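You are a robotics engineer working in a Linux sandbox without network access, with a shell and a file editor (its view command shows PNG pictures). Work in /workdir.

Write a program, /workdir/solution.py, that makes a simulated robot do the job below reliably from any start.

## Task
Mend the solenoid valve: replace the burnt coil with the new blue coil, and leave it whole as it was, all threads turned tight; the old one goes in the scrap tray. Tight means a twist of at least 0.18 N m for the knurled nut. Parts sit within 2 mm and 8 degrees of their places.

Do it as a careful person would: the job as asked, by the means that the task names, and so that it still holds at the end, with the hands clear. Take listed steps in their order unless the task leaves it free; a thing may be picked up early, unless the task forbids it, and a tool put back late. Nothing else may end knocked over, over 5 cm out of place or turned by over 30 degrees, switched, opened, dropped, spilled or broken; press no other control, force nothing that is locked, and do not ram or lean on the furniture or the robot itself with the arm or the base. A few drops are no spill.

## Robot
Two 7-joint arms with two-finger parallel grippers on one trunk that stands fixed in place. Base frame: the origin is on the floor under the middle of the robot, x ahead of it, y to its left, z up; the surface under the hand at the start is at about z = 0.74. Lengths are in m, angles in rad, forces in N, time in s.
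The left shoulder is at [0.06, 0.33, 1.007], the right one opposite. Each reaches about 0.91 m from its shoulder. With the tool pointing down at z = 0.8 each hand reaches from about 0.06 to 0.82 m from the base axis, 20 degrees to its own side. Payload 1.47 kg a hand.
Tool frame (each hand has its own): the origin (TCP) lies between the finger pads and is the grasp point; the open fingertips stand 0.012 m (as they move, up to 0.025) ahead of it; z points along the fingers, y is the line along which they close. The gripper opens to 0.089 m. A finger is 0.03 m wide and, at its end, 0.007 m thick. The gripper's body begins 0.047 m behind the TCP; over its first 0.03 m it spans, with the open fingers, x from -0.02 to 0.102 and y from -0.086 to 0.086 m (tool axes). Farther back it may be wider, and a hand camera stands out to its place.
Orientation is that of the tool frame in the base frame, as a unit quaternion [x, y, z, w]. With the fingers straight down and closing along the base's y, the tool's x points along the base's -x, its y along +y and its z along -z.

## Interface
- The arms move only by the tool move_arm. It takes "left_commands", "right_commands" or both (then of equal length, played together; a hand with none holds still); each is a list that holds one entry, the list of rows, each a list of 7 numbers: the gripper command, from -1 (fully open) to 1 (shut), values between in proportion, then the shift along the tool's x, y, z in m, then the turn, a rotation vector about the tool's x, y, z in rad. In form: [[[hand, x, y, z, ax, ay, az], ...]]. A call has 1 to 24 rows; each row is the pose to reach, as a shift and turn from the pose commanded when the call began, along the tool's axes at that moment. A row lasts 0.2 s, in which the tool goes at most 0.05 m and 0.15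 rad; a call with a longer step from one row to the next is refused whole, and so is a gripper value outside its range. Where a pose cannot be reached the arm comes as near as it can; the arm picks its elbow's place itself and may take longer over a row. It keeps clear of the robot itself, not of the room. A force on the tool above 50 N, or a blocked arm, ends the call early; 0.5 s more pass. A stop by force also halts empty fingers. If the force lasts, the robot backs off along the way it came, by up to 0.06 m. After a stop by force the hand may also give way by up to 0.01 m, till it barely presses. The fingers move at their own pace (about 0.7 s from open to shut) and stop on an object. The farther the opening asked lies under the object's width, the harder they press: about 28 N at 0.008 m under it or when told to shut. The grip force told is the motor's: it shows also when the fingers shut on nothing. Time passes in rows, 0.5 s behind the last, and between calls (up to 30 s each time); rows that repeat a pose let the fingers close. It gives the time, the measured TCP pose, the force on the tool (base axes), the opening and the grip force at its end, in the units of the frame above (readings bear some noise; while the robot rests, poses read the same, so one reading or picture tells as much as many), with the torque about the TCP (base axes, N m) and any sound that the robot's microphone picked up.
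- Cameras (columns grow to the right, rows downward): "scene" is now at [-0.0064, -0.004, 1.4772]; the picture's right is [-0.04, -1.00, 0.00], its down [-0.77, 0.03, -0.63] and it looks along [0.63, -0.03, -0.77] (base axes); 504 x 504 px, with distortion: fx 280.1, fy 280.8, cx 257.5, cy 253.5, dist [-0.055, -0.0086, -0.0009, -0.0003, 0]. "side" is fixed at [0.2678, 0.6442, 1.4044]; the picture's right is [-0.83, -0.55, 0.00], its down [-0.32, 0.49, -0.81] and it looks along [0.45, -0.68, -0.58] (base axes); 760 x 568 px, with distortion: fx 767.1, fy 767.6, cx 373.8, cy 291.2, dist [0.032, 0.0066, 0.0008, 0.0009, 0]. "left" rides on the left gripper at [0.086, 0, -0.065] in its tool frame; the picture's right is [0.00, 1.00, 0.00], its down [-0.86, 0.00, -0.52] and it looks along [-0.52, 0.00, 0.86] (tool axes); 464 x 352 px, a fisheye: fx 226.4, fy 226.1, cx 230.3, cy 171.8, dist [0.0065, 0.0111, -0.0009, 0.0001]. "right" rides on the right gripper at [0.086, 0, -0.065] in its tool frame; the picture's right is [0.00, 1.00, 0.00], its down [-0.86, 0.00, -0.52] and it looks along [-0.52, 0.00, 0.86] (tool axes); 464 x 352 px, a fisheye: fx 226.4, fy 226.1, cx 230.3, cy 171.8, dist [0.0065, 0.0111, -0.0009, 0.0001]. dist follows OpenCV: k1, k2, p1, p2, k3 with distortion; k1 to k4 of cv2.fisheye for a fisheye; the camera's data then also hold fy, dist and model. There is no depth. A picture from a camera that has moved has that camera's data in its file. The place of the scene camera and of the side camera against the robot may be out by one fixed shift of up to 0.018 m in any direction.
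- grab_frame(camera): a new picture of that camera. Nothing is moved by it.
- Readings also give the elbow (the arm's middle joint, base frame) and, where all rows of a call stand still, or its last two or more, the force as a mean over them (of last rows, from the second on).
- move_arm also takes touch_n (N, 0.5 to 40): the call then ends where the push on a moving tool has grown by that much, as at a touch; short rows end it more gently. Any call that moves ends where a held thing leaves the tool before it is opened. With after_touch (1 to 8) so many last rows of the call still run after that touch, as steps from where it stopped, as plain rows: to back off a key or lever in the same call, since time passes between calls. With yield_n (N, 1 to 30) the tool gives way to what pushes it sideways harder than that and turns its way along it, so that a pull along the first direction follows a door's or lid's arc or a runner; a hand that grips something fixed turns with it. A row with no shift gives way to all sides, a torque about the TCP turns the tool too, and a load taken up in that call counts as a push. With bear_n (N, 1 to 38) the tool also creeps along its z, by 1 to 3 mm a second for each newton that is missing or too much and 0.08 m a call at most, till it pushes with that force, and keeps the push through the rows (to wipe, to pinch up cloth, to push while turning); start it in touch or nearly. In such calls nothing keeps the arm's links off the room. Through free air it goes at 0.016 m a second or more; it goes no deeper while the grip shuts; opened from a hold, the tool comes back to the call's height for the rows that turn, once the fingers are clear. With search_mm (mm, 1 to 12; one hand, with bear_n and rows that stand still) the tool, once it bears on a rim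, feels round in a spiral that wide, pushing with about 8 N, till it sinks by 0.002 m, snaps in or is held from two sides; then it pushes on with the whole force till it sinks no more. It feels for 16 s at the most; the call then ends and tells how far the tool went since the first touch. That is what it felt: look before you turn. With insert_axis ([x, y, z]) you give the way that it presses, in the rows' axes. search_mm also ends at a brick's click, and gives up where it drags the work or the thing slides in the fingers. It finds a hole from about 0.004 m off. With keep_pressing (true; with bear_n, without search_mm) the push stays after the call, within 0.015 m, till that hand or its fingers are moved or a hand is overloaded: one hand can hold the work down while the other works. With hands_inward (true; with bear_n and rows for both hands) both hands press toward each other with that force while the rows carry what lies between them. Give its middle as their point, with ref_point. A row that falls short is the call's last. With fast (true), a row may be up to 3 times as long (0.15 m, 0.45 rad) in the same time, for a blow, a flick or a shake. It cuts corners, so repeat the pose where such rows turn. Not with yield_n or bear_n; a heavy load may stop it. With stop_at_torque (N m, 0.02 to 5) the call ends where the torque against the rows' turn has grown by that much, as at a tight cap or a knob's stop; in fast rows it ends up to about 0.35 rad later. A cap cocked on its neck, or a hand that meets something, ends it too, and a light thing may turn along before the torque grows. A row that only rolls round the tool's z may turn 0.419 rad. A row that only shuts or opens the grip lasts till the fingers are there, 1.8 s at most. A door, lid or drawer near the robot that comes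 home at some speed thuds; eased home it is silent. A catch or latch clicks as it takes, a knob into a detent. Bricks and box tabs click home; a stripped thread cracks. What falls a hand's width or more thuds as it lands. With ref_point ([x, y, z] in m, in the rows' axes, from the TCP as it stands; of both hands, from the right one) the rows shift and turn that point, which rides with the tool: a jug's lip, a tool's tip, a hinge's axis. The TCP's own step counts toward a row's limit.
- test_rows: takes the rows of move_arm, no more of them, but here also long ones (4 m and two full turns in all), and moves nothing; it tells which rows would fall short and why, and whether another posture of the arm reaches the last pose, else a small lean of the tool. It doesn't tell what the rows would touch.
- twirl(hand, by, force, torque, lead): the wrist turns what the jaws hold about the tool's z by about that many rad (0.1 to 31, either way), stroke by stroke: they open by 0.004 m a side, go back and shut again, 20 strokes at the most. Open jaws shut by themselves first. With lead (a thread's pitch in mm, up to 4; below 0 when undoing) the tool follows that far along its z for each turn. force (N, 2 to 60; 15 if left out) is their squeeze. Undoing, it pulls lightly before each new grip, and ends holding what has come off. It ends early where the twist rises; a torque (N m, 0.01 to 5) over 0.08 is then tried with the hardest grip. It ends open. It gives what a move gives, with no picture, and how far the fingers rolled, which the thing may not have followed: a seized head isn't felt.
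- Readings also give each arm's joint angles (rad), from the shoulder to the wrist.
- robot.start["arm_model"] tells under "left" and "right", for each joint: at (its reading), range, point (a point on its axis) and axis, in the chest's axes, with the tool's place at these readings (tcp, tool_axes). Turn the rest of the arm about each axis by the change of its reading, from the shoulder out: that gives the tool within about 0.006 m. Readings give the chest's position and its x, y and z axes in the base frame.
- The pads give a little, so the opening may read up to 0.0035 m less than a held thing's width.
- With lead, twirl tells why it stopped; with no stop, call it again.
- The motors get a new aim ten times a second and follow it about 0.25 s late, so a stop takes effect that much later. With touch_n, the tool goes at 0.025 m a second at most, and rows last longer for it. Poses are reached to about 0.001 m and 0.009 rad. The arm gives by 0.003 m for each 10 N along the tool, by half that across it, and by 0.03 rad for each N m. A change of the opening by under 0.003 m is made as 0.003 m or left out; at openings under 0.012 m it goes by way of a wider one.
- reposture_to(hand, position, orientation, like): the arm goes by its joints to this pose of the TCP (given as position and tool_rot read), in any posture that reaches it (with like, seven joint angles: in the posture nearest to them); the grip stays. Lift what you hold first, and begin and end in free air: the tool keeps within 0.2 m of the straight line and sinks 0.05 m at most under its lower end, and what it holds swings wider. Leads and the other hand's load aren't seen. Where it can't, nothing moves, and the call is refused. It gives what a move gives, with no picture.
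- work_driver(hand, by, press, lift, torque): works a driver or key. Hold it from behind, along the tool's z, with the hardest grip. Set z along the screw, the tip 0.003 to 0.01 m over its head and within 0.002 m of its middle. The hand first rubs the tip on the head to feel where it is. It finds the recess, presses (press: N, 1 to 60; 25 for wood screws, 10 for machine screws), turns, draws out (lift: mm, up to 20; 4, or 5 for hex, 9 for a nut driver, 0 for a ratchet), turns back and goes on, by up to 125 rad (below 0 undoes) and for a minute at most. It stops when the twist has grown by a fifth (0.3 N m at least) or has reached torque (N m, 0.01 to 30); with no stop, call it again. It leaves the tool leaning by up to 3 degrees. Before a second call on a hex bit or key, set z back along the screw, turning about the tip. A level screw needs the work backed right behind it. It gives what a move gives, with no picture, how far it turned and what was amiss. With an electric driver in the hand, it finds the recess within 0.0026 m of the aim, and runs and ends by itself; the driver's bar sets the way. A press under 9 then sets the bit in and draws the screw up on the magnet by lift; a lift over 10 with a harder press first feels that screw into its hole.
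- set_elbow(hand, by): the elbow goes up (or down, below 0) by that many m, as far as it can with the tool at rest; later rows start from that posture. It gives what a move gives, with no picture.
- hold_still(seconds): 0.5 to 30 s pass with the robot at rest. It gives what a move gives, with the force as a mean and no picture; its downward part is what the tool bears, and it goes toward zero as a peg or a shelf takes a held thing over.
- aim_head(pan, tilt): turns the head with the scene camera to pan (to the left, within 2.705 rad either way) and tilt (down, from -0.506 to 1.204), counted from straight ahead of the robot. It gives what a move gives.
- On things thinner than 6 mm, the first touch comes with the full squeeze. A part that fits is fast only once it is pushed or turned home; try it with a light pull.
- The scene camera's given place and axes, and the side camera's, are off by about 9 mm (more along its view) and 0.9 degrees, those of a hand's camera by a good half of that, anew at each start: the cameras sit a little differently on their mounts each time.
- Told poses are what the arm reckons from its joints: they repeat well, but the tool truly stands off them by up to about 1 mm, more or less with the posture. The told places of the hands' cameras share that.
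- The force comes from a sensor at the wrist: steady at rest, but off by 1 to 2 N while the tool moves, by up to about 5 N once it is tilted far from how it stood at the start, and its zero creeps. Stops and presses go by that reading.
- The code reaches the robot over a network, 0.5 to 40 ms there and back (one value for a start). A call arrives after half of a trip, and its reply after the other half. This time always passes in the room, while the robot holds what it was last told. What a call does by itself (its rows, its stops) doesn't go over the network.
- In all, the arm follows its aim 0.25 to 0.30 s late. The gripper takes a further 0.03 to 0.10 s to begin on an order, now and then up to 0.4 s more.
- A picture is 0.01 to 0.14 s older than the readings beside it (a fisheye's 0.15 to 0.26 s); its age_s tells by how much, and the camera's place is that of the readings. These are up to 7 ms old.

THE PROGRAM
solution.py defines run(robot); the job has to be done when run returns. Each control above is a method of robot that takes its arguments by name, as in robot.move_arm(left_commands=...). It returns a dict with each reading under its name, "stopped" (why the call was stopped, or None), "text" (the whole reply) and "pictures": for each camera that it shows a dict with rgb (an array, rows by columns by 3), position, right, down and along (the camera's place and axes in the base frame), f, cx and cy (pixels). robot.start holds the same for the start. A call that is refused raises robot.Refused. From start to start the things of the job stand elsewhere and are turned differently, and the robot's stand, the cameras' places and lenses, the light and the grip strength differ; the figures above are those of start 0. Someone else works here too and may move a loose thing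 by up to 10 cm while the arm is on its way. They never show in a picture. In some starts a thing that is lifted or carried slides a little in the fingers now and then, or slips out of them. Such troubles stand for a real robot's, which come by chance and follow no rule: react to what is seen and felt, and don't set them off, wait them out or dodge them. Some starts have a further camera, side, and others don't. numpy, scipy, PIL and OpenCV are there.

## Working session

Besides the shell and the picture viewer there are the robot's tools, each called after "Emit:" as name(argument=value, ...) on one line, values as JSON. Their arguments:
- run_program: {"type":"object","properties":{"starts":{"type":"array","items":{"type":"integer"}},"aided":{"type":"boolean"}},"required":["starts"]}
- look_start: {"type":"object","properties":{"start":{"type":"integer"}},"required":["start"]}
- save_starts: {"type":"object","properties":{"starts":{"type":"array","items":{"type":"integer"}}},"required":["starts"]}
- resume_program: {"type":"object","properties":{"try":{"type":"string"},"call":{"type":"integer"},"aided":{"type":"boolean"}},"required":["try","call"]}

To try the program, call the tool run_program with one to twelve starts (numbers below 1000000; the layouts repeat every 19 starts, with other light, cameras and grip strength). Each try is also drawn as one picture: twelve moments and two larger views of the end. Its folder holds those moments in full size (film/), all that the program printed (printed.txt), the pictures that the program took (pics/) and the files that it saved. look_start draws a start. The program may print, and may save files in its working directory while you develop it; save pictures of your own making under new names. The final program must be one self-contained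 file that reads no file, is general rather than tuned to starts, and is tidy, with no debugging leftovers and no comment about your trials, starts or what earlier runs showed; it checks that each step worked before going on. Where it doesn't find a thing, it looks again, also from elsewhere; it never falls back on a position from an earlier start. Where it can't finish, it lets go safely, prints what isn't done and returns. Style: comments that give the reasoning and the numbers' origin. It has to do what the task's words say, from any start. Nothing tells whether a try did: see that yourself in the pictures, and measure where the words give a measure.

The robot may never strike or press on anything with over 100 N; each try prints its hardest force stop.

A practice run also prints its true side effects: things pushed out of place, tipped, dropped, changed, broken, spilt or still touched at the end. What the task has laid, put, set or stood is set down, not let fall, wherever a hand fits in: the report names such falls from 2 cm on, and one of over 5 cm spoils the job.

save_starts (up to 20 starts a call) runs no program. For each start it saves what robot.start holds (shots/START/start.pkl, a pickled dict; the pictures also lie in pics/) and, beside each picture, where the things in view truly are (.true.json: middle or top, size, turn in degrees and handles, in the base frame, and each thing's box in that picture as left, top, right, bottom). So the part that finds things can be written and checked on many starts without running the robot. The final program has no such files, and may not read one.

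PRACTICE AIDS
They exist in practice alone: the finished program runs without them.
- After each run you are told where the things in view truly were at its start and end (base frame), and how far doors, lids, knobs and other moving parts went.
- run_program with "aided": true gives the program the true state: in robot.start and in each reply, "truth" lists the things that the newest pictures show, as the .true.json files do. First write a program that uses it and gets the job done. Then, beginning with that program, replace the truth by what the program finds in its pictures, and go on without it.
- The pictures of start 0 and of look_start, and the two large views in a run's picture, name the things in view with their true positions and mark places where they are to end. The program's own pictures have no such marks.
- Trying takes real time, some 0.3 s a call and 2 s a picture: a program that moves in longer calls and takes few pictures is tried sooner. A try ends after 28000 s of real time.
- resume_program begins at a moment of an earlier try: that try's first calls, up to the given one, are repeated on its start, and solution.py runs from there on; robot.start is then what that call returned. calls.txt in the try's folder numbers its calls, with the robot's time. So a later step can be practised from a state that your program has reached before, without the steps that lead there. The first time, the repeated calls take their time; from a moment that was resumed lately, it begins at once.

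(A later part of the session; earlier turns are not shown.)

View /workdir/runs/054_start3043/film.png

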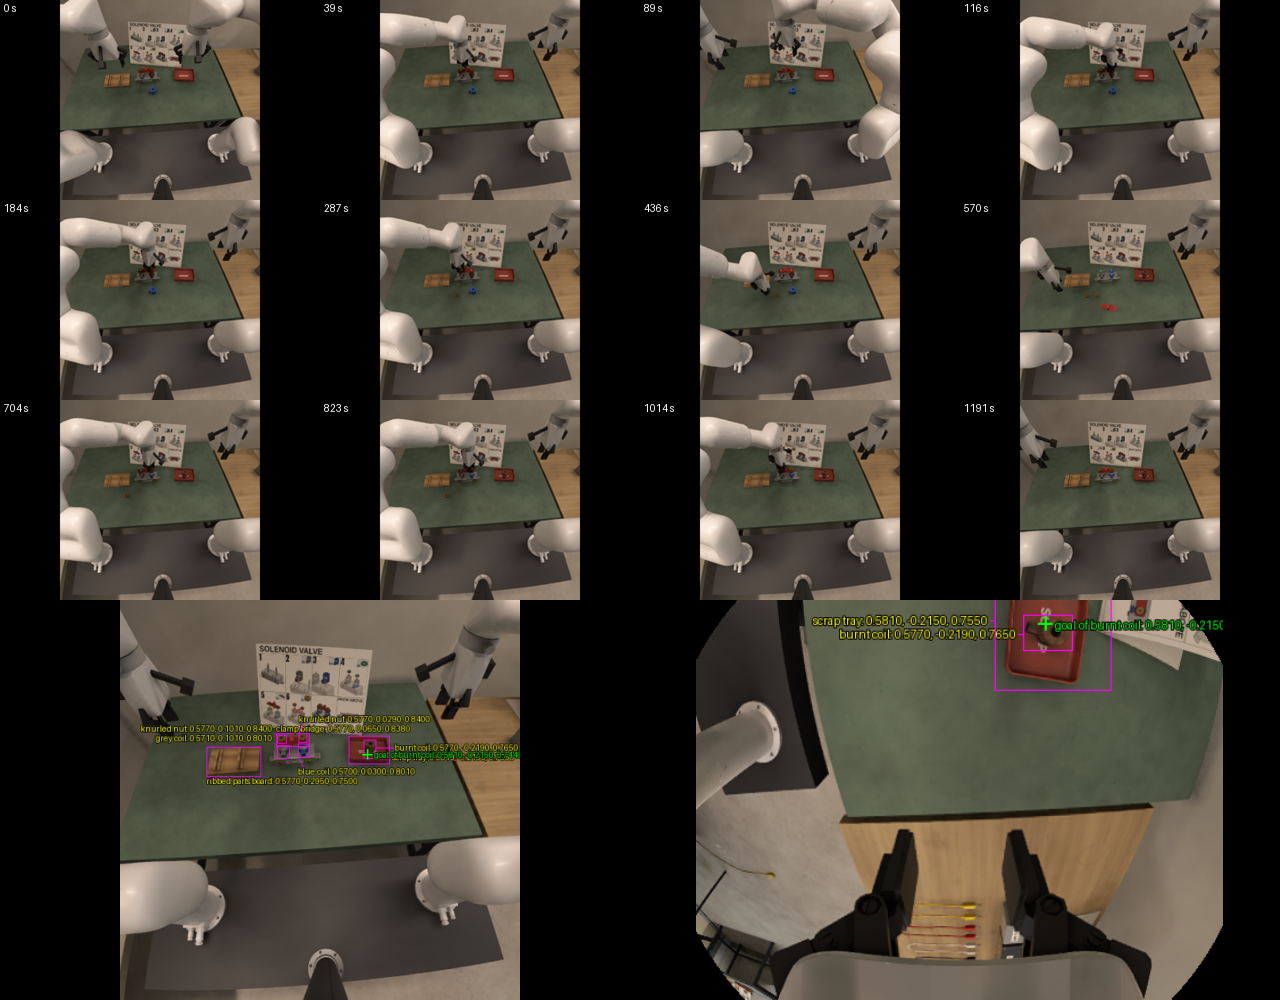

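```bash
cd /workdir; cat src/b_motion.py
```

```text
# ---------------------------------------------------------------------------------- moving

WIDEST = 0.089  # the gripper's full opening
NEAREST, REACH = 0.26, 0.638  # of Arm.stretch, by the arm model; the elbow is straight at 0.649
WRIST_RANGE = 141 * DEGREE  # to each side of a roll of PI; that keeps 14 degrees from the stop, see Arm.roll


def hand_axes(yaw, tilt=0.0):
    """The tool's axes with the fingers down. At yaw 0 they close along y, the camera towards the
    robot. Tilt turns them about the line along which they close; above 0 it raises the camera."""
    cos, sin = np.cos(tilt), np.sin(tilt)
    return spin(yaw) @ [[-cos, 0, -sin], [0, 1, 0], [sin, 0, -cos]]


def fingertips(opening):
    """How far the tips stand ahead of the TCP: 12 mm when open, 25 mm at most, on 55 mm links."""
    return np.sqrt(0.055 ** 2 - (opening / 2 - 0.009) ** 2) - 0.030


@lru_cache
def finger_points(opening):
    """Points, in the tool's axes, of the fingers (30 mm wide, 7 mm thick at the end) and their links."""
    tip, inner = fingertips(opening), opening / 2
    profile = [(0, 0), (0.007, 0), (0, 0.012), (0.013, 0.012), (0, 0.025),  # out from the pad, back from the tip
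               *((out, 0.04) for out in np.linspace(0.015, 0.035, 4)), (0.043, 0.055), (0.05, 0.07)]
    return np.array([(x, sign * (inner + out), tip - back)
                     for x in np.linspace(-0.015, 0.015, 5) for out, back in profile for sign in (-1, 1)])


def shell(*spans):
    """Points on the faces of a box, close enough that no stud or rim gets between them."""
    points = box(*(np.linspace(low, high, int((high - low) / 0.012) + 2) for low, high in spans))
    return points[np.any(np.isclose(points, points.min(0)) | np.isclose(points, points.max(0)), axis=1)]


# The rest of the hand, measured on pictures of it.
BODY_POINTS = np.vstack([shell((-0.034, 0.034), (-0.055, 0.055), (-0.14, -0.047)),  # its body
                         shell((0.034, 0.108), (-0.02, 0.02), (-0.12, -0.05)),  # the camera with its bracket
                         shell((-0.062, -0.034), (-0.02, 0.02), (-0.13, -0.078)),  # the box on its back
                         cylinder(0.055, np.linspace(-0.15, -0.28, 6))])  # the wrist


class Arm:
    """One arm with its camera. Rows count from the commanded pose, so that pose is kept here."""

    def __init__(self, robot, side):
        self.robot, self.side, self.reading = robot, side, robot.start
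        self.inward = -1 if side == 'left' else 1
        self.shoulder = np.array(robot.start['chest position']) + robot.start['arm_model'][side]['point'][0]
        self.opening, self.parked = WIDEST, False
        self.held = self.held_width = self.offset = self.turn = None  # see attach
        self.gain = self.stems = None  # its camera's white balance; the stems' places as it reckons them
        picture = robot.start['pictures'][side]
        # The camera's place from the TCP and the turn to add to its told axes, both in those axes.
        self.told_mount = np.r_[told_axes(picture).T @ (picture['position'] - self.read('position')), 0, 0, 0]
        self.mount = self.told_mount
        self.rebase()

    def read(self, name):
        return np.array(self.reading[f'{self.side}_{name}'])[()]

    def set_pose(self, place, axes):
        self.place, self.axes = place, axes
        if self.held:
            self.held.foot, self.held.axes = place + axes @ self.offset, axes @ self.turn

    def rebase(self):
        """Takes the measured pose for the commanded one."""
        self.set_pose(self.read('position'), Rotation.from_quat(self.read('tool_rot')).as_matrix())
        # The wrist's joint tells which full turn the yaw is in.
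        by_wrist = self.bearing(self.place) + PI - self.inward * self.read('joint angles')[6]
        self.yaw = by_wrist + wrap(direction(self.axes[:, 1]) - PI / 2 - by_wrist)
        self.tilt = np.arctan2(self.axes[2, 0], -self.axes[2, 2])

    def attach(self, thing):
        """From now on the thing rides with the hand: notes its foot and its axes in the tool's axes."""
        self.held, self.held_width = thing, self.read('grip_width')
        self.offset, self.turn = (thing.foot - self.place) @ self.axes, self.axes.T @ thing.axes

    def load(self):
        """The held part's points, in the tool's axes."""
        return self.offset + self.held.part.points @ self.turn.T

    def points(self):
        """The hand and what it holds, in the tool's axes."""
        if self.held:
            return np.vstack([finger_points(self.held_width), BODY_POINTS, self.load()[::-9]])
        return np.vstack([finger_points(self.opening), BODY_POINTS])

    def bearing(self, place):
        """The direction of a place from the shoulder."""
        return direction(place - self.shoulder)

    def roll(self, place, yaw):
        """Yaw counted from the arm's own plane. The wrist's stop lies within 25 degrees of 0."""
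        return (yaw - self.bearing(place)) % (2 * PI)

    def unwound(self, place, yaw):
        """The same yaw, counted so that turning to it does not cross the wrist's stop."""
        return self.bearing(place) + self.roll(place, yaw)

    def awkwardness(self, place, yaw):
        """0 with the camera on the inner side of the arm, where the posture is easiest. It climbs fast
        in the last 15 degrees of the wrist's range, which a closer look at a part may still need."""
        roll = self.roll(place, yaw) - PI
        return abs(roll - self.inward * PI / 2) + 10 * max(abs(roll) - WRIST_RANGE + 15 * DEGREE, 0)

    def stretch(self, place, yaw=0.0, tilt=0.0):
        """From shoulder to wrist, which the arm model puts 0.247 behind the TCP and 0.076 off the fingers' line."""
        span = (place - self.shoulder) @ hand_axes(yaw, tilt)
        return np.hypot(span[..., 2] - 0.247, np.hypot(span[..., 0], span[..., 1]) - 0.076)

    def reaches(self, place, yaw, tilt=0.0):
        """Whether the arm gets to a pose.

        The wrist is singular where the fingers line up with the forearm, which hangs the steeper
        the nearer the wrist is. So they may tilt freely to the side, but outward only far out.
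        """
        stretch, outward = self.stretch(place, yaw, tilt), hand_axes(yaw, tilt)[:, 2] @ heading(self.bearing(place))
        return abs(self.roll(place, yaw) - PI) <= WRIST_RANGE and NEAREST + max(outward, 0) / 1.7 <= stretch <= REACH

    def within_reach(self, place, yaw=0.0, tilt=0.0):
        """The place itself, or the nearest one at its height that the arm reaches."""
        for _ in range(300):
            stretch = self.stretch(place, yaw, tilt)
            if NEAREST <= stretch <= REACH:
                break
            place = place + 0.002 * np.sign(NEAREST - stretch) * heading(self.bearing(place))
        return place

    def play(self, poses, **options):
        """Runs through poses (opening, place, yaw, tilt); True if a touch or twist asked for ended it.

        Poses are reached to 1 mm and 0.009 rad, so a miss of eight times that is a fault. The pads
        give by 3.5 mm at most, so fingers that close by more have lost their part.
        """
        rows = []
        for opening, place, yaw, tilt in poses:
            turn = Rotation.from_matrix(self.axes.T @ hand_axes(yaw, tilt)).as_rotvec()
            command = np.clip(1 - 2 * opening / WIDEST, -1, 1)
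            rows.append(np.r_[command, (place - self.place) @ self.axes, turn].tolist())
        self.reading = self.robot.move_arm(**{f'{self.side}_commands': [rows]}, **options)
        self.opening, place, self.yaw, self.tilt = poses[-1]
        self.set_pose(place, hand_axes(self.yaw, self.tilt))
        self.parked, stopped = False, self.reading['stopped']
        turn = Rotation.from_matrix(self.axes).inv() * Rotation.from_quat(self.read('tool_rot'))
        short = np.linalg.norm(self.read('position') - place) > 0.008 or turn.magnitude() > 0.07
        if stopped or short or 'bear_n' in options:
            self.rebase()
        if self.held and (self.read('grip_width') < self.held_width - 0.004 or 'left the tool' in (stopped or '')):
            thing, self.held = self.held, None
            raise thing.went_astray('slipped out of the fingers')
        if (stopped or short) and not options:
            raise Mishap(f'the {self.side} arm did not get where it was sent')
        return bool(stopped)

    def follow(self, stations, rest=0, **options):
        """Goes straight from one pose (x, y, z, yaw, tilt) to the next and stays at the last for
        rest rows. Rows of 40 mm and 0.135 rad keep inside the limits of 50 mm and 0.15 rad."""
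        steps = [np.r_[self.place, self.yaw, self.tilt]]
        for station in stations:
            way = station - steps[-1]
            count = int(max(np.linalg.norm(way[:3]) / 0.04, np.linalg.norm(way[3:]) / 0.135)) + 1
            steps += list(np.linspace(steps[-1], station, count + 1)[1:])
        poses = [(self.opening, step[:3], step[3], step[4]) for step in steps[1:] + rest * steps[-1:]]
        return any(self.play(poses[k:k + 24], **options) for k in range(0, len(poses), 24))

    def move(self, place, yaw=None, tilt=None, **options):
        """Goes straight to a place; yaw and tilt stay unless given."""
        pose = np.r_[place, self.yaw if yaw is None else yaw, self.tilt if tilt is None else tilt]
        return self.follow([pose], **options)

    def settle(self, place, yaw, tilt=0.0):
        """Goes to a pose and takes out what play in the joints and long ways have left: to 0.3 mm."""
        for _ in range(4):
            self.move(place, yaw, tilt, rest=2)
            self.rebase()
            if np.linalg.norm(self.place - place) < 0.0003 and np.hypot(self.yaw - yaw, self.tilt - tilt) < 0.005:
                return
        if np.linalg.norm(self.place - place) > 0.002:
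            raise Mishap(f'the {self.side} arm fell short')

    def rise(self, by, force):
        """Moves straight up (or down) until it feels that force; True if it did."""
        return self.move(self.place + by * UP, touch_n=force)

    def grip(self, opening):
        self.play([(opening, self.place, self.yaw, self.tilt)])

    def park(self):
        """Goes high and to its own side, out of the scene camera's view. The elbow is brought up
        into the arm's plane: only from there does the first joint allow the whole table."""
        place = at_height(self.shoulder + [0.39, -0.02 * self.inward, 0], 1.06)
        turn = Rotation.from_matrix(hand_axes(self.bearing(place) + PI + self.inward * PI / 2))
        elbow_up = [-0.05, -0.30, 0, 2.08, 0, 1.36, -PI / 2]  # about the angles that this pose has, by the arm model
        self.reading = self.robot.reposture_to(hand=self.side, position=place.tolist(),
                                               orientation=turn.as_quat().tolist(), like=elbow_up)
        self.rebase()
        self.parked = True

    def snap(self):
        """A picture and the TCP's place. Two still rows outlast the picture's age."""
        self.move(self.place, rest=1)
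        self.rebase()
        picture = self.robot.grab_frame(camera=self.side)['pictures'][self.side]
        if self.gain is None:
            self.gain = white_balance(picture['rgb'][20:150, 60:-60])  # the part that is free of the fingers
        return picture, self.place

    def camera(self, picture, place, mount):
        """The camera's place and axes for a picture, if it is mounted so."""
        axes = told_axes(picture)
        return place + axes @ mount[:3], axes @ Rotation.from_rotvec(mount[3:]).as_matrix()

    def shot(self, picture, place):
        return Shot(picture, self.gain, *self.camera(picture, place, self.mount))

    def look(self):
        return self.shot(*self.snap())

    def calibrate(self, snaps, z):
        """Fits the camera's mount and the stems' places so that all pictures show the nuts' tops,
        at height z, on the stems. Returns the number of sightings that agree to 1 mm."""
        sightings = []
        for picture, place in snaps:
            shot = self.shot(picture, place)
            for k, stem in enumerate(self.stems):
                seen = NUT.measure(shot, at_height(stem, z - NUT.face), 0.0, 0.025)
                if seen:
                    sightings.append((picture, place, k, (seen.foot + NUT.face * UP - shot.position) @ shot.axes))

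        def misses(unknowns):
            found = []
            for picture, place, k, sight in sightings:
                position, axes = self.camera(picture, place, unknowns[:6])
                sight = axes @ sight
                found.append((position + sight * (z - position[2]) / sight[2])[:2] - unknowns[6:].reshape(2, 2)[k])
            return np.reshape(found, (-1, 2))

        def residuals(unknowns):
            # Each term is divided by its likely error; the mount's is the one the maker states.
            return np.r_[misses(unknowns).ravel() / 0.0003,
                         (unknowns[:6] - self.told_mount) / np.repeat([0.006, 0.01], 3),
                         (apart(unknowns[6:8], unknowns[8:]) - STEM_GAP) / 0.0002]

        best = least_squares(residuals, np.r_[self.mount, self.stems[:, :2].ravel()], loss='soft_l1', x_scale=0.001).x
        self.mount, self.stems = best[:6], np.c_[best[6:].reshape(2, 2), [0, 0]]
        return np.sum(np.linalg.norm(misses(best), axis=1) < 0.001)
```

```bash
cd /workdir; cat src/c_job.py
```

```text
# ---------------------------------------------------------------------------------- handling parts

TILTS = np.arange(-40, 91, 10) * DEGREE  # beyond these, the camera or the wrist meets the table
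BETWEEN_ARMS = np.array([0.45, 0.0, 0.0])  # where both reach with ease

# A way to take a part: offset is its foot in the tool's axes, opening that of the fingers on the way down.
Grasp = namedtuple('Grasp', 'arm yaw tilt offset width opening')


def cheapest(ways):
    """Of pairs (cost, way), the way with the least finite cost, or None."""
    return min((way for way in ways if way[0] < np.inf), key=lambda way: way[0], default=(0, None))[1]


class Handler(Bench):
    """Takes parts, sets them down, and rights them after a fall.

    Costs only rank the ways to do a thing. A touch is 3 N, just over the force sensor's error in
    motion; moves that should meet nothing stop at 8 N, or at 12 N where a part is drawn off a stem.
    """

    def plain_grasp(self, arm, part, yaw):
        """From straight above. The small parts get less play, for they sit close to others."""
        play = 0.006 if part in (NUT, RING) else 0.012
        return Grasp(arm, yaw, 0.0, (fingertips(part.width) + part.tips) * UP, part.width, part.width + play)

    def has_room(self, heights, grasp, foot):
        """Whether the arm can come down to the grasp, with the part's foot there, and meet nothing."""
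        arm, yaw, tilt = grasp[:3]
        place = foot - hand_axes(yaw, tilt) @ grasp.offset
        if not (arm.reaches(place, yaw, tilt) and arm.reaches(place + 0.03 * UP, yaw, tilt)):
            return False
        hand = np.vstack([finger_points(grasp.opening), BODY_POINTS])
        return self.clearance(heights, hand, place, yaw, tilt) > -0.0005

    def plan(self, thing, arms, goal=None, goal_yaw=None):
        """The best plain grasp of an upright part that also lets it be put at goal, or None."""
        part, heights, ways = thing.part, self.heights(thing), []
        here = np.maximum(heights, self.relief([thing])) if part.period > PI else heights  # a connector is in the way
        for rank, arm in enumerate(arms):
            for yaw in thing.yaw + np.array([-PI / 2, PI / 2]) if part is BRIDGE else ALL_ROUND:
                grasp = self.plain_grasp(arm, part, yaw)
                if self.has_room(here, grasp, thing.foot):
                    cost = 3 * rank + arm.awkwardness(thing.foot, yaw) + 3 * thing.failures(yaw, 0)
                    if goal is not None:
                        cost += self.end_yaw(heights, grasp, thing, goal, goal_yaw)[0]
                    if part is NEW_COIL:  # the camera should see the connector
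                        cost += 4 * max(0, abs(wrap(yaw + PI - thing.yaw)) - 1.0)
                    ways.append((cost, grasp))
        return cheapest(ways)

    def end_yaw(self, heights, grasp, thing, goal, goal_yaw=None):
        """The hand's easiest yaw for putting the part at goal, turned to goal_yaw: (awkwardness, yaw)."""
        yaws = ALL_ROUND
        if goal_yaw is not None and thing.part.period:
            yaws = grasp.yaw + goal_yaw - thing.yaw + np.arange(0, 2 * PI, thing.part.period)
        ways = sorted((grasp.arm.awkwardness(goal, yaw), yaw) for yaw in yaws)
        return next((way for way in ways if self.has_room(heights, grasp._replace(yaw=way[1]), goal)), (np.inf, None))

    def any_grasps(self, thing, heights):
        """All ways to take a part however it lies, each with a cost for a scant or slanting hold.

        The tips go up to 9 mm past the grip's point, and it may be up to 10 mm aside on the pads.
        """
        # It may lie on something that is not on the map.
        heights = np.maximum(np.maximum(heights, self.relief([thing])), thing.points()[:, 2].min() - self.table)
        up, depths, asides = thing.axes[:, 2], (0.009, 0.005, 0.001), (0, -0.005, 0.005, -0.01, 0.01)
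        for rank, (point, across, width) in enumerate(thing.part.grips):
            if across is None:
                yaws = ALL_ROUND[::2] if abs(up[2]) > 0.9 else direction(up) + np.array([0, PI])
            else:
                line = thing.axes @ across
                yaws = direction(line) + np.array([-PI / 2, PI / 2]) if abs(line[2]) < 0.6 else []
            for arm, yaw, tilt, depth, aside in product(self.arms, yaws, TILTS, depths, asides):
                offset = [aside, 0, fingertips(width) - depth] - thing.axes @ point @ hand_axes(yaw, tilt)
                for play in (0.016, 0.008):
                    grasp = Grasp(arm, yaw, tilt, offset, width, width + play)
                    if self.has_room(heights, grasp, thing.foot):
                        hold = 0.05 * rank + 20 * (abs(aside) - depth - play) + 2 * thing.failures(yaw, tilt)
                        yield hold + 0.2 * abs(tilt) + 0.05 * arm.awkwardness(thing.foot, yaw), grasp
                        break

    def reach_for(self, thing, grasp):
        """Brings the open fingers round the part, after a last look from just above it."""
        arm, yaw, tilt, part = grasp.arm, grasp.yaw, grasp.tilt, thing.part
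        lowest = (finger_points(grasp.opening) - grasp.offset) @ hand_axes(yaw, tilt)[2] + thing.foot[2]
        above = thing.points()[:, 2].max() + 0.010 - lowest.min()  # lifts the fingers 10 mm over its top
        place = thing.foot - hand_axes(yaw, tilt) @ grasp.offset
        self.travel(arm, arm.within_reach(place + (above + 0.01) * UP, yaw, tilt), yaw, tilt)
        yaw, planned = arm.yaw, thing.yaw
        if not thing.lost and (part is NUT or not thing.seated):
            arm.grip(grasp.opening + 0.02)  # out of the camera's way
            self.look_closely(arm, thing)
            yaw += wrap(thing.yaw - planned) * (part is BRIDGE)
        arm.grip(grasp.opening)
        place = thing.foot - hand_axes(yaw, tilt) @ grasp.offset
        arm.settle(place + above * UP, yaw, tilt)
        # The ring is only 5 mm thick, so the fingers feel for what it lies on and rise from there.
        if arm.rise(-above - 0.003 * (part is RING), 3):
            if arm.place[2] > place[2] + 0.004:
                raise thing.went_astray('could not be reached by the fingers')
            place[2] = arm.place[2] + 0.0008
        arm.settle(place, yaw, tilt)

    def look_closely(self, arm, thing):
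        """Measures an upright part from between the fingers; of a nut on its stud, only the height.

        If it is not there, it is searched for from other sides. Where those have found it twice and
        this view still does not, the view is at fault: then their place stands, and the fingers feel for it.
        """
        if thing.seated:
            seen = thing.part.measure_height(arm.look(), thing.foot, 0.0)
        else:
            seen = thing.part.measure(arm.look(), thing.foot, thing.yaw, 0.008, self.swing(arm, thing))
        thing.unseen = 0 if seen else thing.unseen + 1
        if seen:
            thing.stand(at_height(thing.foot, seen.foot[2]) if thing.seated else seen.foot, seen.yaw)
        elif thing.unseen <= 2:
            raise thing.went_astray('is no longer where it was seen')

    def swing(self, arm, thing):
        """How far a part's yaw is searched from close by. A finger hides a connector that points aside."""
        hidden = thing.part.period > PI and abs(wrap(arm.yaw + PI - thing.yaw)) > 70 * DEGREE
        return 0.0 if hidden else 10 * DEGREE

    def pinch(self, arm, thing, width):
        """Shuts the fingers on a part. The pads give, so the opening may read 3.5 mm less than its width."""
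        arm.grip(thing.part.shut)
        if not -0.0036 < arm.read('grip_width') - width < 0.002:
            raise thing.went_astray('was missed by the fingers')

    def lift(self, arm):
        """Lifts the held part off the table, or clear of the studs, unless something holds it back."""
        thing = arm.held
        bottom = thing.points()[:, 2].min() - self.table
        near_studs = apart(thing.foot, self.middle) < STEM_GAP / 2 + thing.part.radius
        if arm.rise(max(0.015, near_studs * (STUD_TOP + 0.008 - bottom)), 12):
            arm.held = None
            raise thing.went_astray('does not come free')
        thing.seated = False

    def take(self, thing, grasp):
        """Grips a part, notes how it sits in the fingers, and lifts it."""
        arm = grasp.arm
        thing.failed.append(hand_axes(grasp.yaw, grasp.tilt))  # until it has worked
        self.reach_for(thing, grasp)
        self.pinch(arm, thing, grasp.width)
        arm.attach(thing)
        if not (thing.lost or thing.seated):
            # The fingers have pushed it about. While it still stands on the table, its height is known.
            seen = thing.part.measure(arm.look(), thing.foot, thing.yaw, 0.008, self.swing(arm, thing))
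            if seen:
                thing.stand(seen.foot, seen.yaw)
                arm.attach(thing)
        self.lift(arm)
        thing.failed.clear()

    def let_go(self, arm):
        """Opens, and lifts the fingers 15 mm above the part."""
        thing, arm.held = arm.held, None
        arm.grip(arm.held_width + 0.008)
        tips = arm.place[2] + (finger_points(arm.opening) @ arm.axes[2]).min()
        arm.rise(thing.points()[:, 2].max() + 0.015 - tips, 8)

    def set_down(self, arm, spot, yaw, tilt=0.0):
        """Lowers the held part over a spot until it touches, and lets go if that is at the spot's height."""
        thing = arm.held
        load = arm.load() @ hand_axes(yaw, tilt).T
        place = spot - at_height(load.mean(0), load[:, 2].min())
        self.travel(arm, arm.within_reach(place + 0.04 * UP, yaw, tilt), yaw, tilt)
        touched = arm.move(place - 0.01 * UP, touch_n=3)
        if not touched or arm.place[2] > place[2] + 0.011:  # it may have slid in the fingers by that much
            arm.rise(0.03, 8)
            return False
        self.let_go(arm)
        thing.foot = thing.foot - (thing.points()[:, 2].min() - spot[2]) * UP
        return True

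    def free_spot(self, arm, wanted, tilt):
        """The bare spot nearest to wanted at which the held part can be set down, and the hand's yaw there.

        The fingers need 40 mm round the part, and the hand, which turns, 125 mm from anything tall.
        """
        heights, stretch = self.heights(), arm.stretch(GRID + (self.table + 0.03) * UP)
        usable = (CELL * ndimage.distance_transform_edt(self.bare & (heights == 0)) > arm.held.part.radius + 0.04)
        usable &= CELL * ndimage.distance_transform_edt(heights < 0.06) > 0.125
        usable &= (NEAREST + 0.04 < stretch) & (stretch < REACH - 0.06)
        load = arm.load() @ hand_axes(0, tilt).T
        hand = BODY_POINTS @ hand_axes(0, tilt).T - at_height(load.mean(0), load[:, 2].min())  # from the spot, at yaw 0
        # A tilted hand has to point to the side; see Arm.reaches.
        rolls = (PI / 2, 3 * PI / 2) if tilt else (np.clip(arm.roll(wanted, arm.yaw), PI / 2, 3 * PI / 2),)
        for spot in sorted(GRID[::4, ::4][usable[::4, ::4]] + self.table * UP, key=lambda spot: apart(spot, wanted)):
            for roll in sorted(rolls, key=lambda roll: abs(roll - arm.roll(spot, arm.yaw))):
                yaw = arm.bearing(spot) + roll
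                clear = np.all(hand[:, 2] > heights[cells(spot + hand @ spin(yaw).T)] + 0.005)
                if clear and arm.reaches(spot + 0.05 * UP, yaw, tilt):
                    return spot, yaw
        raise Stuck(f'there is no room to set the {arm.held.name} down')

    def put_aside(self, arm, near=None, tilt=0.0):
        """Sets the held part down near a given place, or else just in front of the valve."""
        wanted = self.middle - 0.17 * heading(arm.bearing(self.middle)) if near is None else near
        for _ in range(4):
            spot, yaw = self.free_spot(arm, wanted, tilt)
            if self.set_down(arm, spot, yaw, tilt):
                return
            self.bare[footprint(spot, 0, (0.03, 0.03))] = False  # something is in the way there
        raise Stuck(f'the {arm.held.name} could not be set down')

    def righting(self, thing, heights):
        """The best grasp of a part however it lies, and the tilt of the hand that then makes it most
        upright; None if there is none. The part has to reach the table before the hand does, or
        at most 4 mm after the fingertips."""
        ups, corners, ways = np.array([hand_axes(0, tilt)[2] for tilt in TILTS]), np.vstack(thing.part.solids), []
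        for cost, grasp in self.any_grasps(thing, heights):
            turn = hand_axes(grasp.yaw, grasp.tilt).T @ thing.axes
            shapes = grasp.offset + corners @ turn.T, finger_points(grasp.width), BODY_POINTS
            bottom, fingers, body = ((points @ ups.T).min(0) for points in shapes)
            lean = np.arccos(np.clip(ups @ turn[:, 2], -1, 1))
            costs = cost + 3 * np.maximum(lean, 5 * DEGREE) + 0.2 * abs(TILTS) + 100 * np.maximum(bottom - fingers, 0)
            costs[(fingers < bottom - 0.004) | (body < bottom + 0.006)] = np.inf
            ways.append((costs.min(), (grasp, TILTS[costs.argmin()])))
        return cheapest(ways)

    def shift(self, thing):
        """Takes a part however it lies and sets it down between the arms, as upright as it gets.

        Where there is no room for the fingers, a loose neighbour is shifted in its stead. Failing
        that, the map's margins are given up bit by bit; the fingers stop at a touch anyway.
        """
        loose = [other for other in self.things
                 if other is thing or not (other.seated or self.in_tray(other)) and apart(other.foot, thing.foot) < 0.1]
        for margin, other in product((1, 3, 5), sorted(loose, key=lambda other: apart(other.foot, thing.foot))):
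            way = self.righting(other, ndimage.minimum_filter(self.heights(other), margin))
            if way:
                break
        else:
            raise Stuck(f'the {thing.name} lies where no hand can take it')
        (grasp, tilt), was_upright = way, other.upright
        self.take(other, grasp)
        self.put_aside(grasp.arm, BETWEEN_ARMS, tilt)
        self.park(grasp.arm)  # tilting has moved its elbow
        other.lost = not was_upright
        if was_upright:
            other.stand(at_height(other.foot, self.table), other.yaw)

    def check_seat(self, arm, thing):
        """Looks whether the part sits on its seat (a nut: anywhere on its stud), and notes that."""
        seat, yaw = self.seat(arm, thing)
        shot = arm.look()
        if thing.part is NUT:
            seen = NUT.measure_height(shot, at_height(seat, thing.middle[2] - NUT.middle[2]), yaw)
        else:
            seen = thing.part.measure(shot, seat, yaw, 0.008)
        thing.seated = bool(seen) and apart(seen.foot, seat) < 0.002  # the task's tolerance
        if thing.seated:
            thing.stand(at_height(seat, seen.foot[2]), yaw)
            thing.lost = False
        return thing.seated

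    def recover(self, thing):
        """Sees to it that a lost part stands on the table again, unless it is where it belongs."""
< truncated lines 265-288 >
...ange(3):
            if not thing.seated:
                in_reach = arms[0].stretch(thing.foot + 0.1 * UP) < REACH
                self.locate(thing, arms[0] if in_reach else self.nearest(thing.foot))
            grasp = self.plan(thing, arms, goal, goal_yaw)
            if grasp:
                self.take(thing, grasp)
                return grasp._replace(yaw=grasp.arm.yaw)
            self.shift(thing)
        raise Stuck(f'the {thing.name} is out of reach')


# ---------------------------------------------------------------------------------- the job

STROKE = 80 * DEGREE  # the fingers' swing about a nut; farther round they would meet the bridge's handle
# In N m. The twist grows by 0.018 a degree, so TWIST lies 9 degrees past the task's 0.18; the pads
# slip at about 0.4, which the thread bears. LEAST_TWIST is the task's figure plus the readings' chatter.
TWIST, LEAST_TWIST = 0.35, 0.24
TRIES = 12  # at one step


class Job(Handler):
    """The work on the valve."""

    def worker(self, thing):
        """The arm for a part's seat: the nearer one to the valve, if it reaches."""
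        place = at_height(self.seat(self.arms[0], thing)[0], self.table + STUD_TOP + 0.055)
        return self.arms[0] if self.arms[0].stretch(place) <= REACH else self.nearest(place)

    def bring(self, arm, foot, yaw):
        """Brings the held part's foot to a place just over the studs, with the hand at that yaw."""
        thing = arm.held
        self.travel(arm, foot + 0.01 * UP - hand_axes(yaw) @ arm.offset, yaw)
        seen = thing.part.measure_height(arm.look(), thing.foot, thing.yaw)
        if seen and abs(seen.foot[2] - thing.foot[2]) > 0.0015:  # it has slid down in the fingers
            thing.foot = at_height(thing.foot, seen.foot[2])
            arm.attach(thing)
        arm.settle(foot - hand_axes(yaw) @ arm.offset, arm.yaw)

    def turn_held(self, arm, by, rows, **options):
        """Turns the held part about its own axis, wherever that is in the fingers."""
        foot, yaws = arm.held.foot, np.linspace(arm.yaw, arm.yaw + by, rows + 1)[1:]
        return arm.play([(arm.opening, foot - hand_axes(yaw) @ arm.offset, yaw, 0.0) for yaw in yaws], **options)

    def find_slot(self, arm, seat):
        """The coil's connector has to go between two lugs, 8 mm high, with 1.5 degrees of play each way.
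        It is swung to and fro on them, bearing lightly, until it sinks."""
        for way in np.repeat([1, -1, 1], [5, 15, 20]):
            if arm.held.foot[2] < seat[2] + 0.005:
                return
            self.turn_held(arm, way * 1.25 * DEGREE, 3, bear_n=4)

    def fit(self, arm, seat, yaw):
        """Lowers the held part over the studs to its seat.

        Where it sticks, the hand presses and gives way sideways; failing that, it feels round for
        the hole. It counts as down within 2.5 mm, which allows for an unseen slide in the fingers.
        """
        thing = arm.held
        self.bring(arm, at_height(seat, self.table + STUD_TOP + 0.005), yaw)
        for _ in range(4):
            arm.rise(seat[2] - 0.005 - thing.foot[2], 5)
            if thing.foot[2] > seat[2] + 0.001:
                arm.move(arm.place, rest=7, bear_n=8, yield_n=1)
            if thing.foot[2] < seat[2] + 0.0025:
                return
            if thing.part is NEW_COIL and thing.foot[2] < seat[2] + 0.012:
                self.find_slot(arm, seat)
            else:
                arm.move(arm.place, rest=1, bear_n=8, search_mm=4)
        self.lift(arm)
        raise Mishap(f'the {thing.name} does not go onto the stem')

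    # ------------------------------------------------------------------------------ threads

    def reach_for_nut(self, nut):
        """Brings the open fingers round a nut that is on its stud; returns the arm."""
        arm = self.worker(nut)
        nut.foot = at_height(self.seat(arm, nut)[0], nut.foot[2])
        self.reach_for(nut, self.plain_grasp(arm, NUT, self.nut_yaw(arm)))
        return arm

    def stroke(self, arm, nut, turn, **options):
        """Opens, swings back, grips the nut and turns it, following its thread. Returns the force
        before the grip, and whether the twist ended the turn."""
        def rows(opening, start, end, count):
            return [(opening, step[:3], step[3], 0.0) for step in np.linspace(start, end, count + 1)[1:]]

        grasp = self.plain_grasp(arm, NUT, self.nut_yaw(arm) - turn / 2)
        here, back = (np.r_[nut.foot + grasp.offset, yaw] for yaw in (arm.yaw, grasp.yaw))
        slacken = rows(arm.opening, here, here, 1)  # a pull is given up before the fingers open
        arm.play(slacken + rows(grasp.opening, here, here, 1) + rows(grasp.opening, here, back, 4))
        force = arm.read('ft_force')
        self.pinch(arm, nut, NUT.width)
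        end = back + [0, 0, PITCH * turn / (2 * PI), turn]
        count = 10 if options else 4  # a stop takes effect 0.25 s late, so a turn that may be stopped goes slowly
        stopped = arm.play(rows(arm.opening, back, end, count), **options)
        nut.foot = nut.foot + PITCH * (arm.yaw - grasp.yaw) / (2 * PI) * UP
        return force, stopped

    def comes_off(self, arm, force):
        """Pulls 3 mm on a gripped nut: a thread answers with 5 to 8 N, a free nut with under 1 N."""
        arm.move(arm.place + 0.003 * UP, rest=2)
        return np.linalg.norm(arm.read('ft_force') - force) < 2.5

    def remove_nut(self, nut):
        """Undoes a nut stroke by stroke, and never lets go before a pull shows that it is still on its thread."""
        if nut.seated:
            arm = self.reach_for_nut(nut)
            # Its six turns take 27 strokes.
            if not any(self.comes_off(arm, self.stroke(arm, nut, STROKE)[0]) for _ in range(45)):
                raise Stuck('a nut does not come off')
            nut.foot = nut.foot + 0.003 * UP
            self.pinch(arm, nut, NUT.width)
            arm.attach(nut)
            self.lift(arm)
            self.put_aside(arm)

    def start_nut(self, nut):
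        """Presses a nut on its stud, turns it, and lets go only once a pull shows that the thread has caught.

        It catches from about 2 mm off, so further tries are made nearly that far to each side.
        """
        arm = self.worker(nut)
        top, yaw = at_height(self.seat(arm, nut)[0], self.table + STUD_TOP), self.nut_yaw(arm) + STROKE / 2
        self.fetch(nut, [arm], top + 0.01 * UP)
        for aside in 0.0015 * np.array([(0, 0, 0), (0, 0, 0), (1, 0, 0), (-1, 0, 0), (0, 1, 0), (0, -1, 0)]):
            self.bring(arm, top + aside + 0.004 * UP, yaw)
            force = arm.read('ft_force')
            arm.rise(-0.012, 5)
            arm.move(arm.place - 0.001 * UP)
            self.turn_held(arm, -STROKE, 12, stop_at_torque=0.2)
            if not self.comes_off(arm, force):
                arm.move(arm.place - 0.002 * UP)
                self.let_go(arm)
                nut.foot, nut.seated = top - 0.001 * UP, True
                return
        raise Mishap('the nut does not catch its thread')

    def install_nut(self, nut):
        """Turns a nut down its stud until it meets the bridge: a twist of half the tight one, within
        two turns of the seat's height."""
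        if not nut.seated:
            self.start_nut(nut)
        arm = self.reach_for_nut(nut)
        for _ in range(40):
            _, stopped = self.stroke(arm, nut, -STROKE, stop_at_torque=0.1)
            if stopped and nut.foot[2] < self.table + NUT_SEAT + 2 * PITCH:
                nut.foot[2] = self.table + NUT_SEAT
                self.open_and_rise(arm)
                return
        self.open_and_rise(arm)
        self.remove_nut(nut)  # so that the next try looks at it and starts it afresh
        raise nut.went_astray('does not come down on the bridge')

    def twist(self, nut):
        """Turns a seated nut in steps of 0.03 rad, each of which adds some 0.03 N m; True once it is tight.

        The knurl makes the twist chatter by 0.06 N m, so three readings in a row are averaged.
        Where the pads slip all through the stroke, the most that they have given counts.
        """
        arm = self.reach_for_nut(nut)
        place, middle, free = arm.place, self.nut_yaw(arm), arm.opening
        for grips in range(3):
            arm.move(place, middle + STROKE / 2 - 0.06 * grips, rest=1)  # a new grip meets other teeth
            zero, felt, most = arm.read('ft_torque')[2], [0.0, 0.0], 0.0
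            self.pinch(arm, nut, NUT.width)
            while most < TWIST and arm.yaw > middle - STROKE / 2:
                arm.move(place, arm.yaw - 0.03)
                felt.append(arm.read('ft_torque')[2] - zero)
                most = max(most, np.mean(felt[-3:]))
            arm.grip(free)
            if most >= LEAST_TWIST:
                break
        arm.move(place, middle)
        self.open_and_rise(arm)
        return most >= LEAST_TWIST

    def tighten(self, nut):
        """A nut that stays slack may not be down yet. If running it down does not help, it is taken off."""
        for again in (False, True):
            if again or not nut.seated:
                self.install_nut(nut)
            if self.twist(nut):
                return
        self.remove_nut(nut)
        raise nut.went_astray('does not get tight')

    # ------------------------------------------------------------------------------ the other steps

    def find_new_coil(self):
        """Finds it before anything is taken apart."""
        if self.new_coil not in self.things:
            places = next(filter(None, (self.candidates(self.new_coil, shot) for shot in self.sweep())), None)
            if not places:
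                raise Stuck('the new coil was not found')
            self.new_coil.foot = places[0]
            self.things.append(self.new_coil)
        self.locate(self.new_coil, self.nearest(self.new_coil.foot))

    def take_off(self, thing, arms, goal=None):
        """As fetch, for a part that may still be on the valve; each arm has its own idea of where that is."""
        if thing.seated:
            grasp = self.plan(thing, arms, goal) or self.plan(thing, self.arms)
            if grasp:
                thing.stand(*self.seat(grasp.arm, thing))
        return self.fetch(thing, arms, goal)

    def remove(self, thing):
        """Takes a part off the valve and lays it on the table."""
        if thing.seated:
            self.put_aside(self.take_off(thing, [self.worker(thing)]).arm)

    def scrap(self):
        """Stands the burnt coil in the tray, and looks whether the tray is indeed round it."""
        coil = self.old_coil
        if not self.in_tray(coil):
            floor = at_height(self.tray[0], self.table + TRAY_FLOOR)
            grasp = self.take_off(coil, self.arms, floor)
            done = self.set_down(grasp.arm, floor, self.end_yaw(self.heights(), grasp, coil, floor)[1])
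            if not done:
                self.put_aside(grasp.arm)
            self.find_tray(grasp.arm)
            if not self.in_tray(coil):
                raise Mishap('the scrap tray is no longer where it was seen')

    def install(self, thing):
        """Puts a part on its seat, and looks whether it sits there."""
        if not thing.seated:
            arm = self.worker(thing)
            seat, yaw = self.seat(arm, thing)
            grasp = self.fetch(thing, [arm], seat, yaw)
            _, hand_yaw = self.end_yaw(self.heights(), grasp, thing, seat, yaw)
            if hand_yaw is None:
                raise Mishap(f'the {thing.name} has turned in the fingers')
            self.fit(arm, seat, hand_yaw)
            self.let_go(arm)
            arm.grip(arm.opening + 0.02)
            if not self.check_seat(arm, thing):
                raise thing.went_astray('does not sit right')

    def open_and_rise(self, arm):
        arm.grip(min(arm.read('grip_width') + 0.006, WIDEST))
        arm.rise(0.04, 8)

    def back_off(self):
        """Sets down what is held, and raises an empty hand."""
        for arm in self.arms:
            if arm.held:
                thing = arm.held
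                self.put_aside(arm)
                thing.lost = True  # it may have turned in the fingers
            elif not arm.parked:
                self.open_and_rise(arm)

    def attempt(self, step):
        """Does a step. After a mishap, all is first brought back to a known state."""
        for tries in range(TRIES):
            try:
                if tries:
                    self.back_off()
                for arm in self.arms:
                    # The elbow drifts out of the arm's plane as the hand works; see Arm.park.
                    if self.things and abs(arm.read('joint angles')[2]) > 0.45:
                        self.park(arm)
                for thing in self.things:
                    if thing.lost:
                        self.recover(thing)
                return step()
            except (Mishap, self.robot.Refused) as mishap:
                print(f'Trying again: {mishap}.')
                reason = mishap
        raise Stuck(reason)

    def steps(self):
        """What is to be done, in order. The parts are only known once the first step is done."""
        return [('find the valve', self.survey),
                ('find the scrap tray', self.find_tray),
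                ('find the new coil', self.find_new_coil),
                ('take off the first nut', lambda: self.remove_nut(self.nuts[0])),
                ('take off the second nut', lambda: self.remove_nut(self.nuts[1])),
                ('take off the bridge', lambda: self.remove(self.bridge)),
                ('take off the seal ring', lambda: self.remove(self.ring)),
                ('put the burnt coil in the scrap tray', self.scrap),
                ('fit the new coil', lambda: self.install(self.new_coil)),
                ('fit the seal ring', lambda: self.install(self.ring)),
                ('fit the bridge', lambda: self.install(self.bridge)),
                ('screw on the first nut', lambda: self.install_nut(self.nuts[0])),
                ('screw on the second nut', lambda: self.install_nut(self.nuts[1])),
                ('tighten the first nut', lambda: self.tighten(self.nuts[0])),
                ('tighten the second nut', lambda: self.tighten(self.nuts[1]))]


def run(robot):
    """Does the steps in order; however they end, all is set down and the hands are cleared."""
    job = Job(robot)
    steps = job.steps()
    try:
        while steps:
            job.attempt(steps[0][1])
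            steps.pop(0)
        print('The valve is mended.')
    except Stuck as reason:
        print(f'Stopped, because {reason}. Not done: {"; ".join(words for words, _ in steps)}.')
    try:
        job.back_off()
        for arm in job.arms:
            job.park(arm)
    except (Mishap, Stuck, robot.Refused) as reason:
        print(f'The hands could not be cleared: {reason}.')
```

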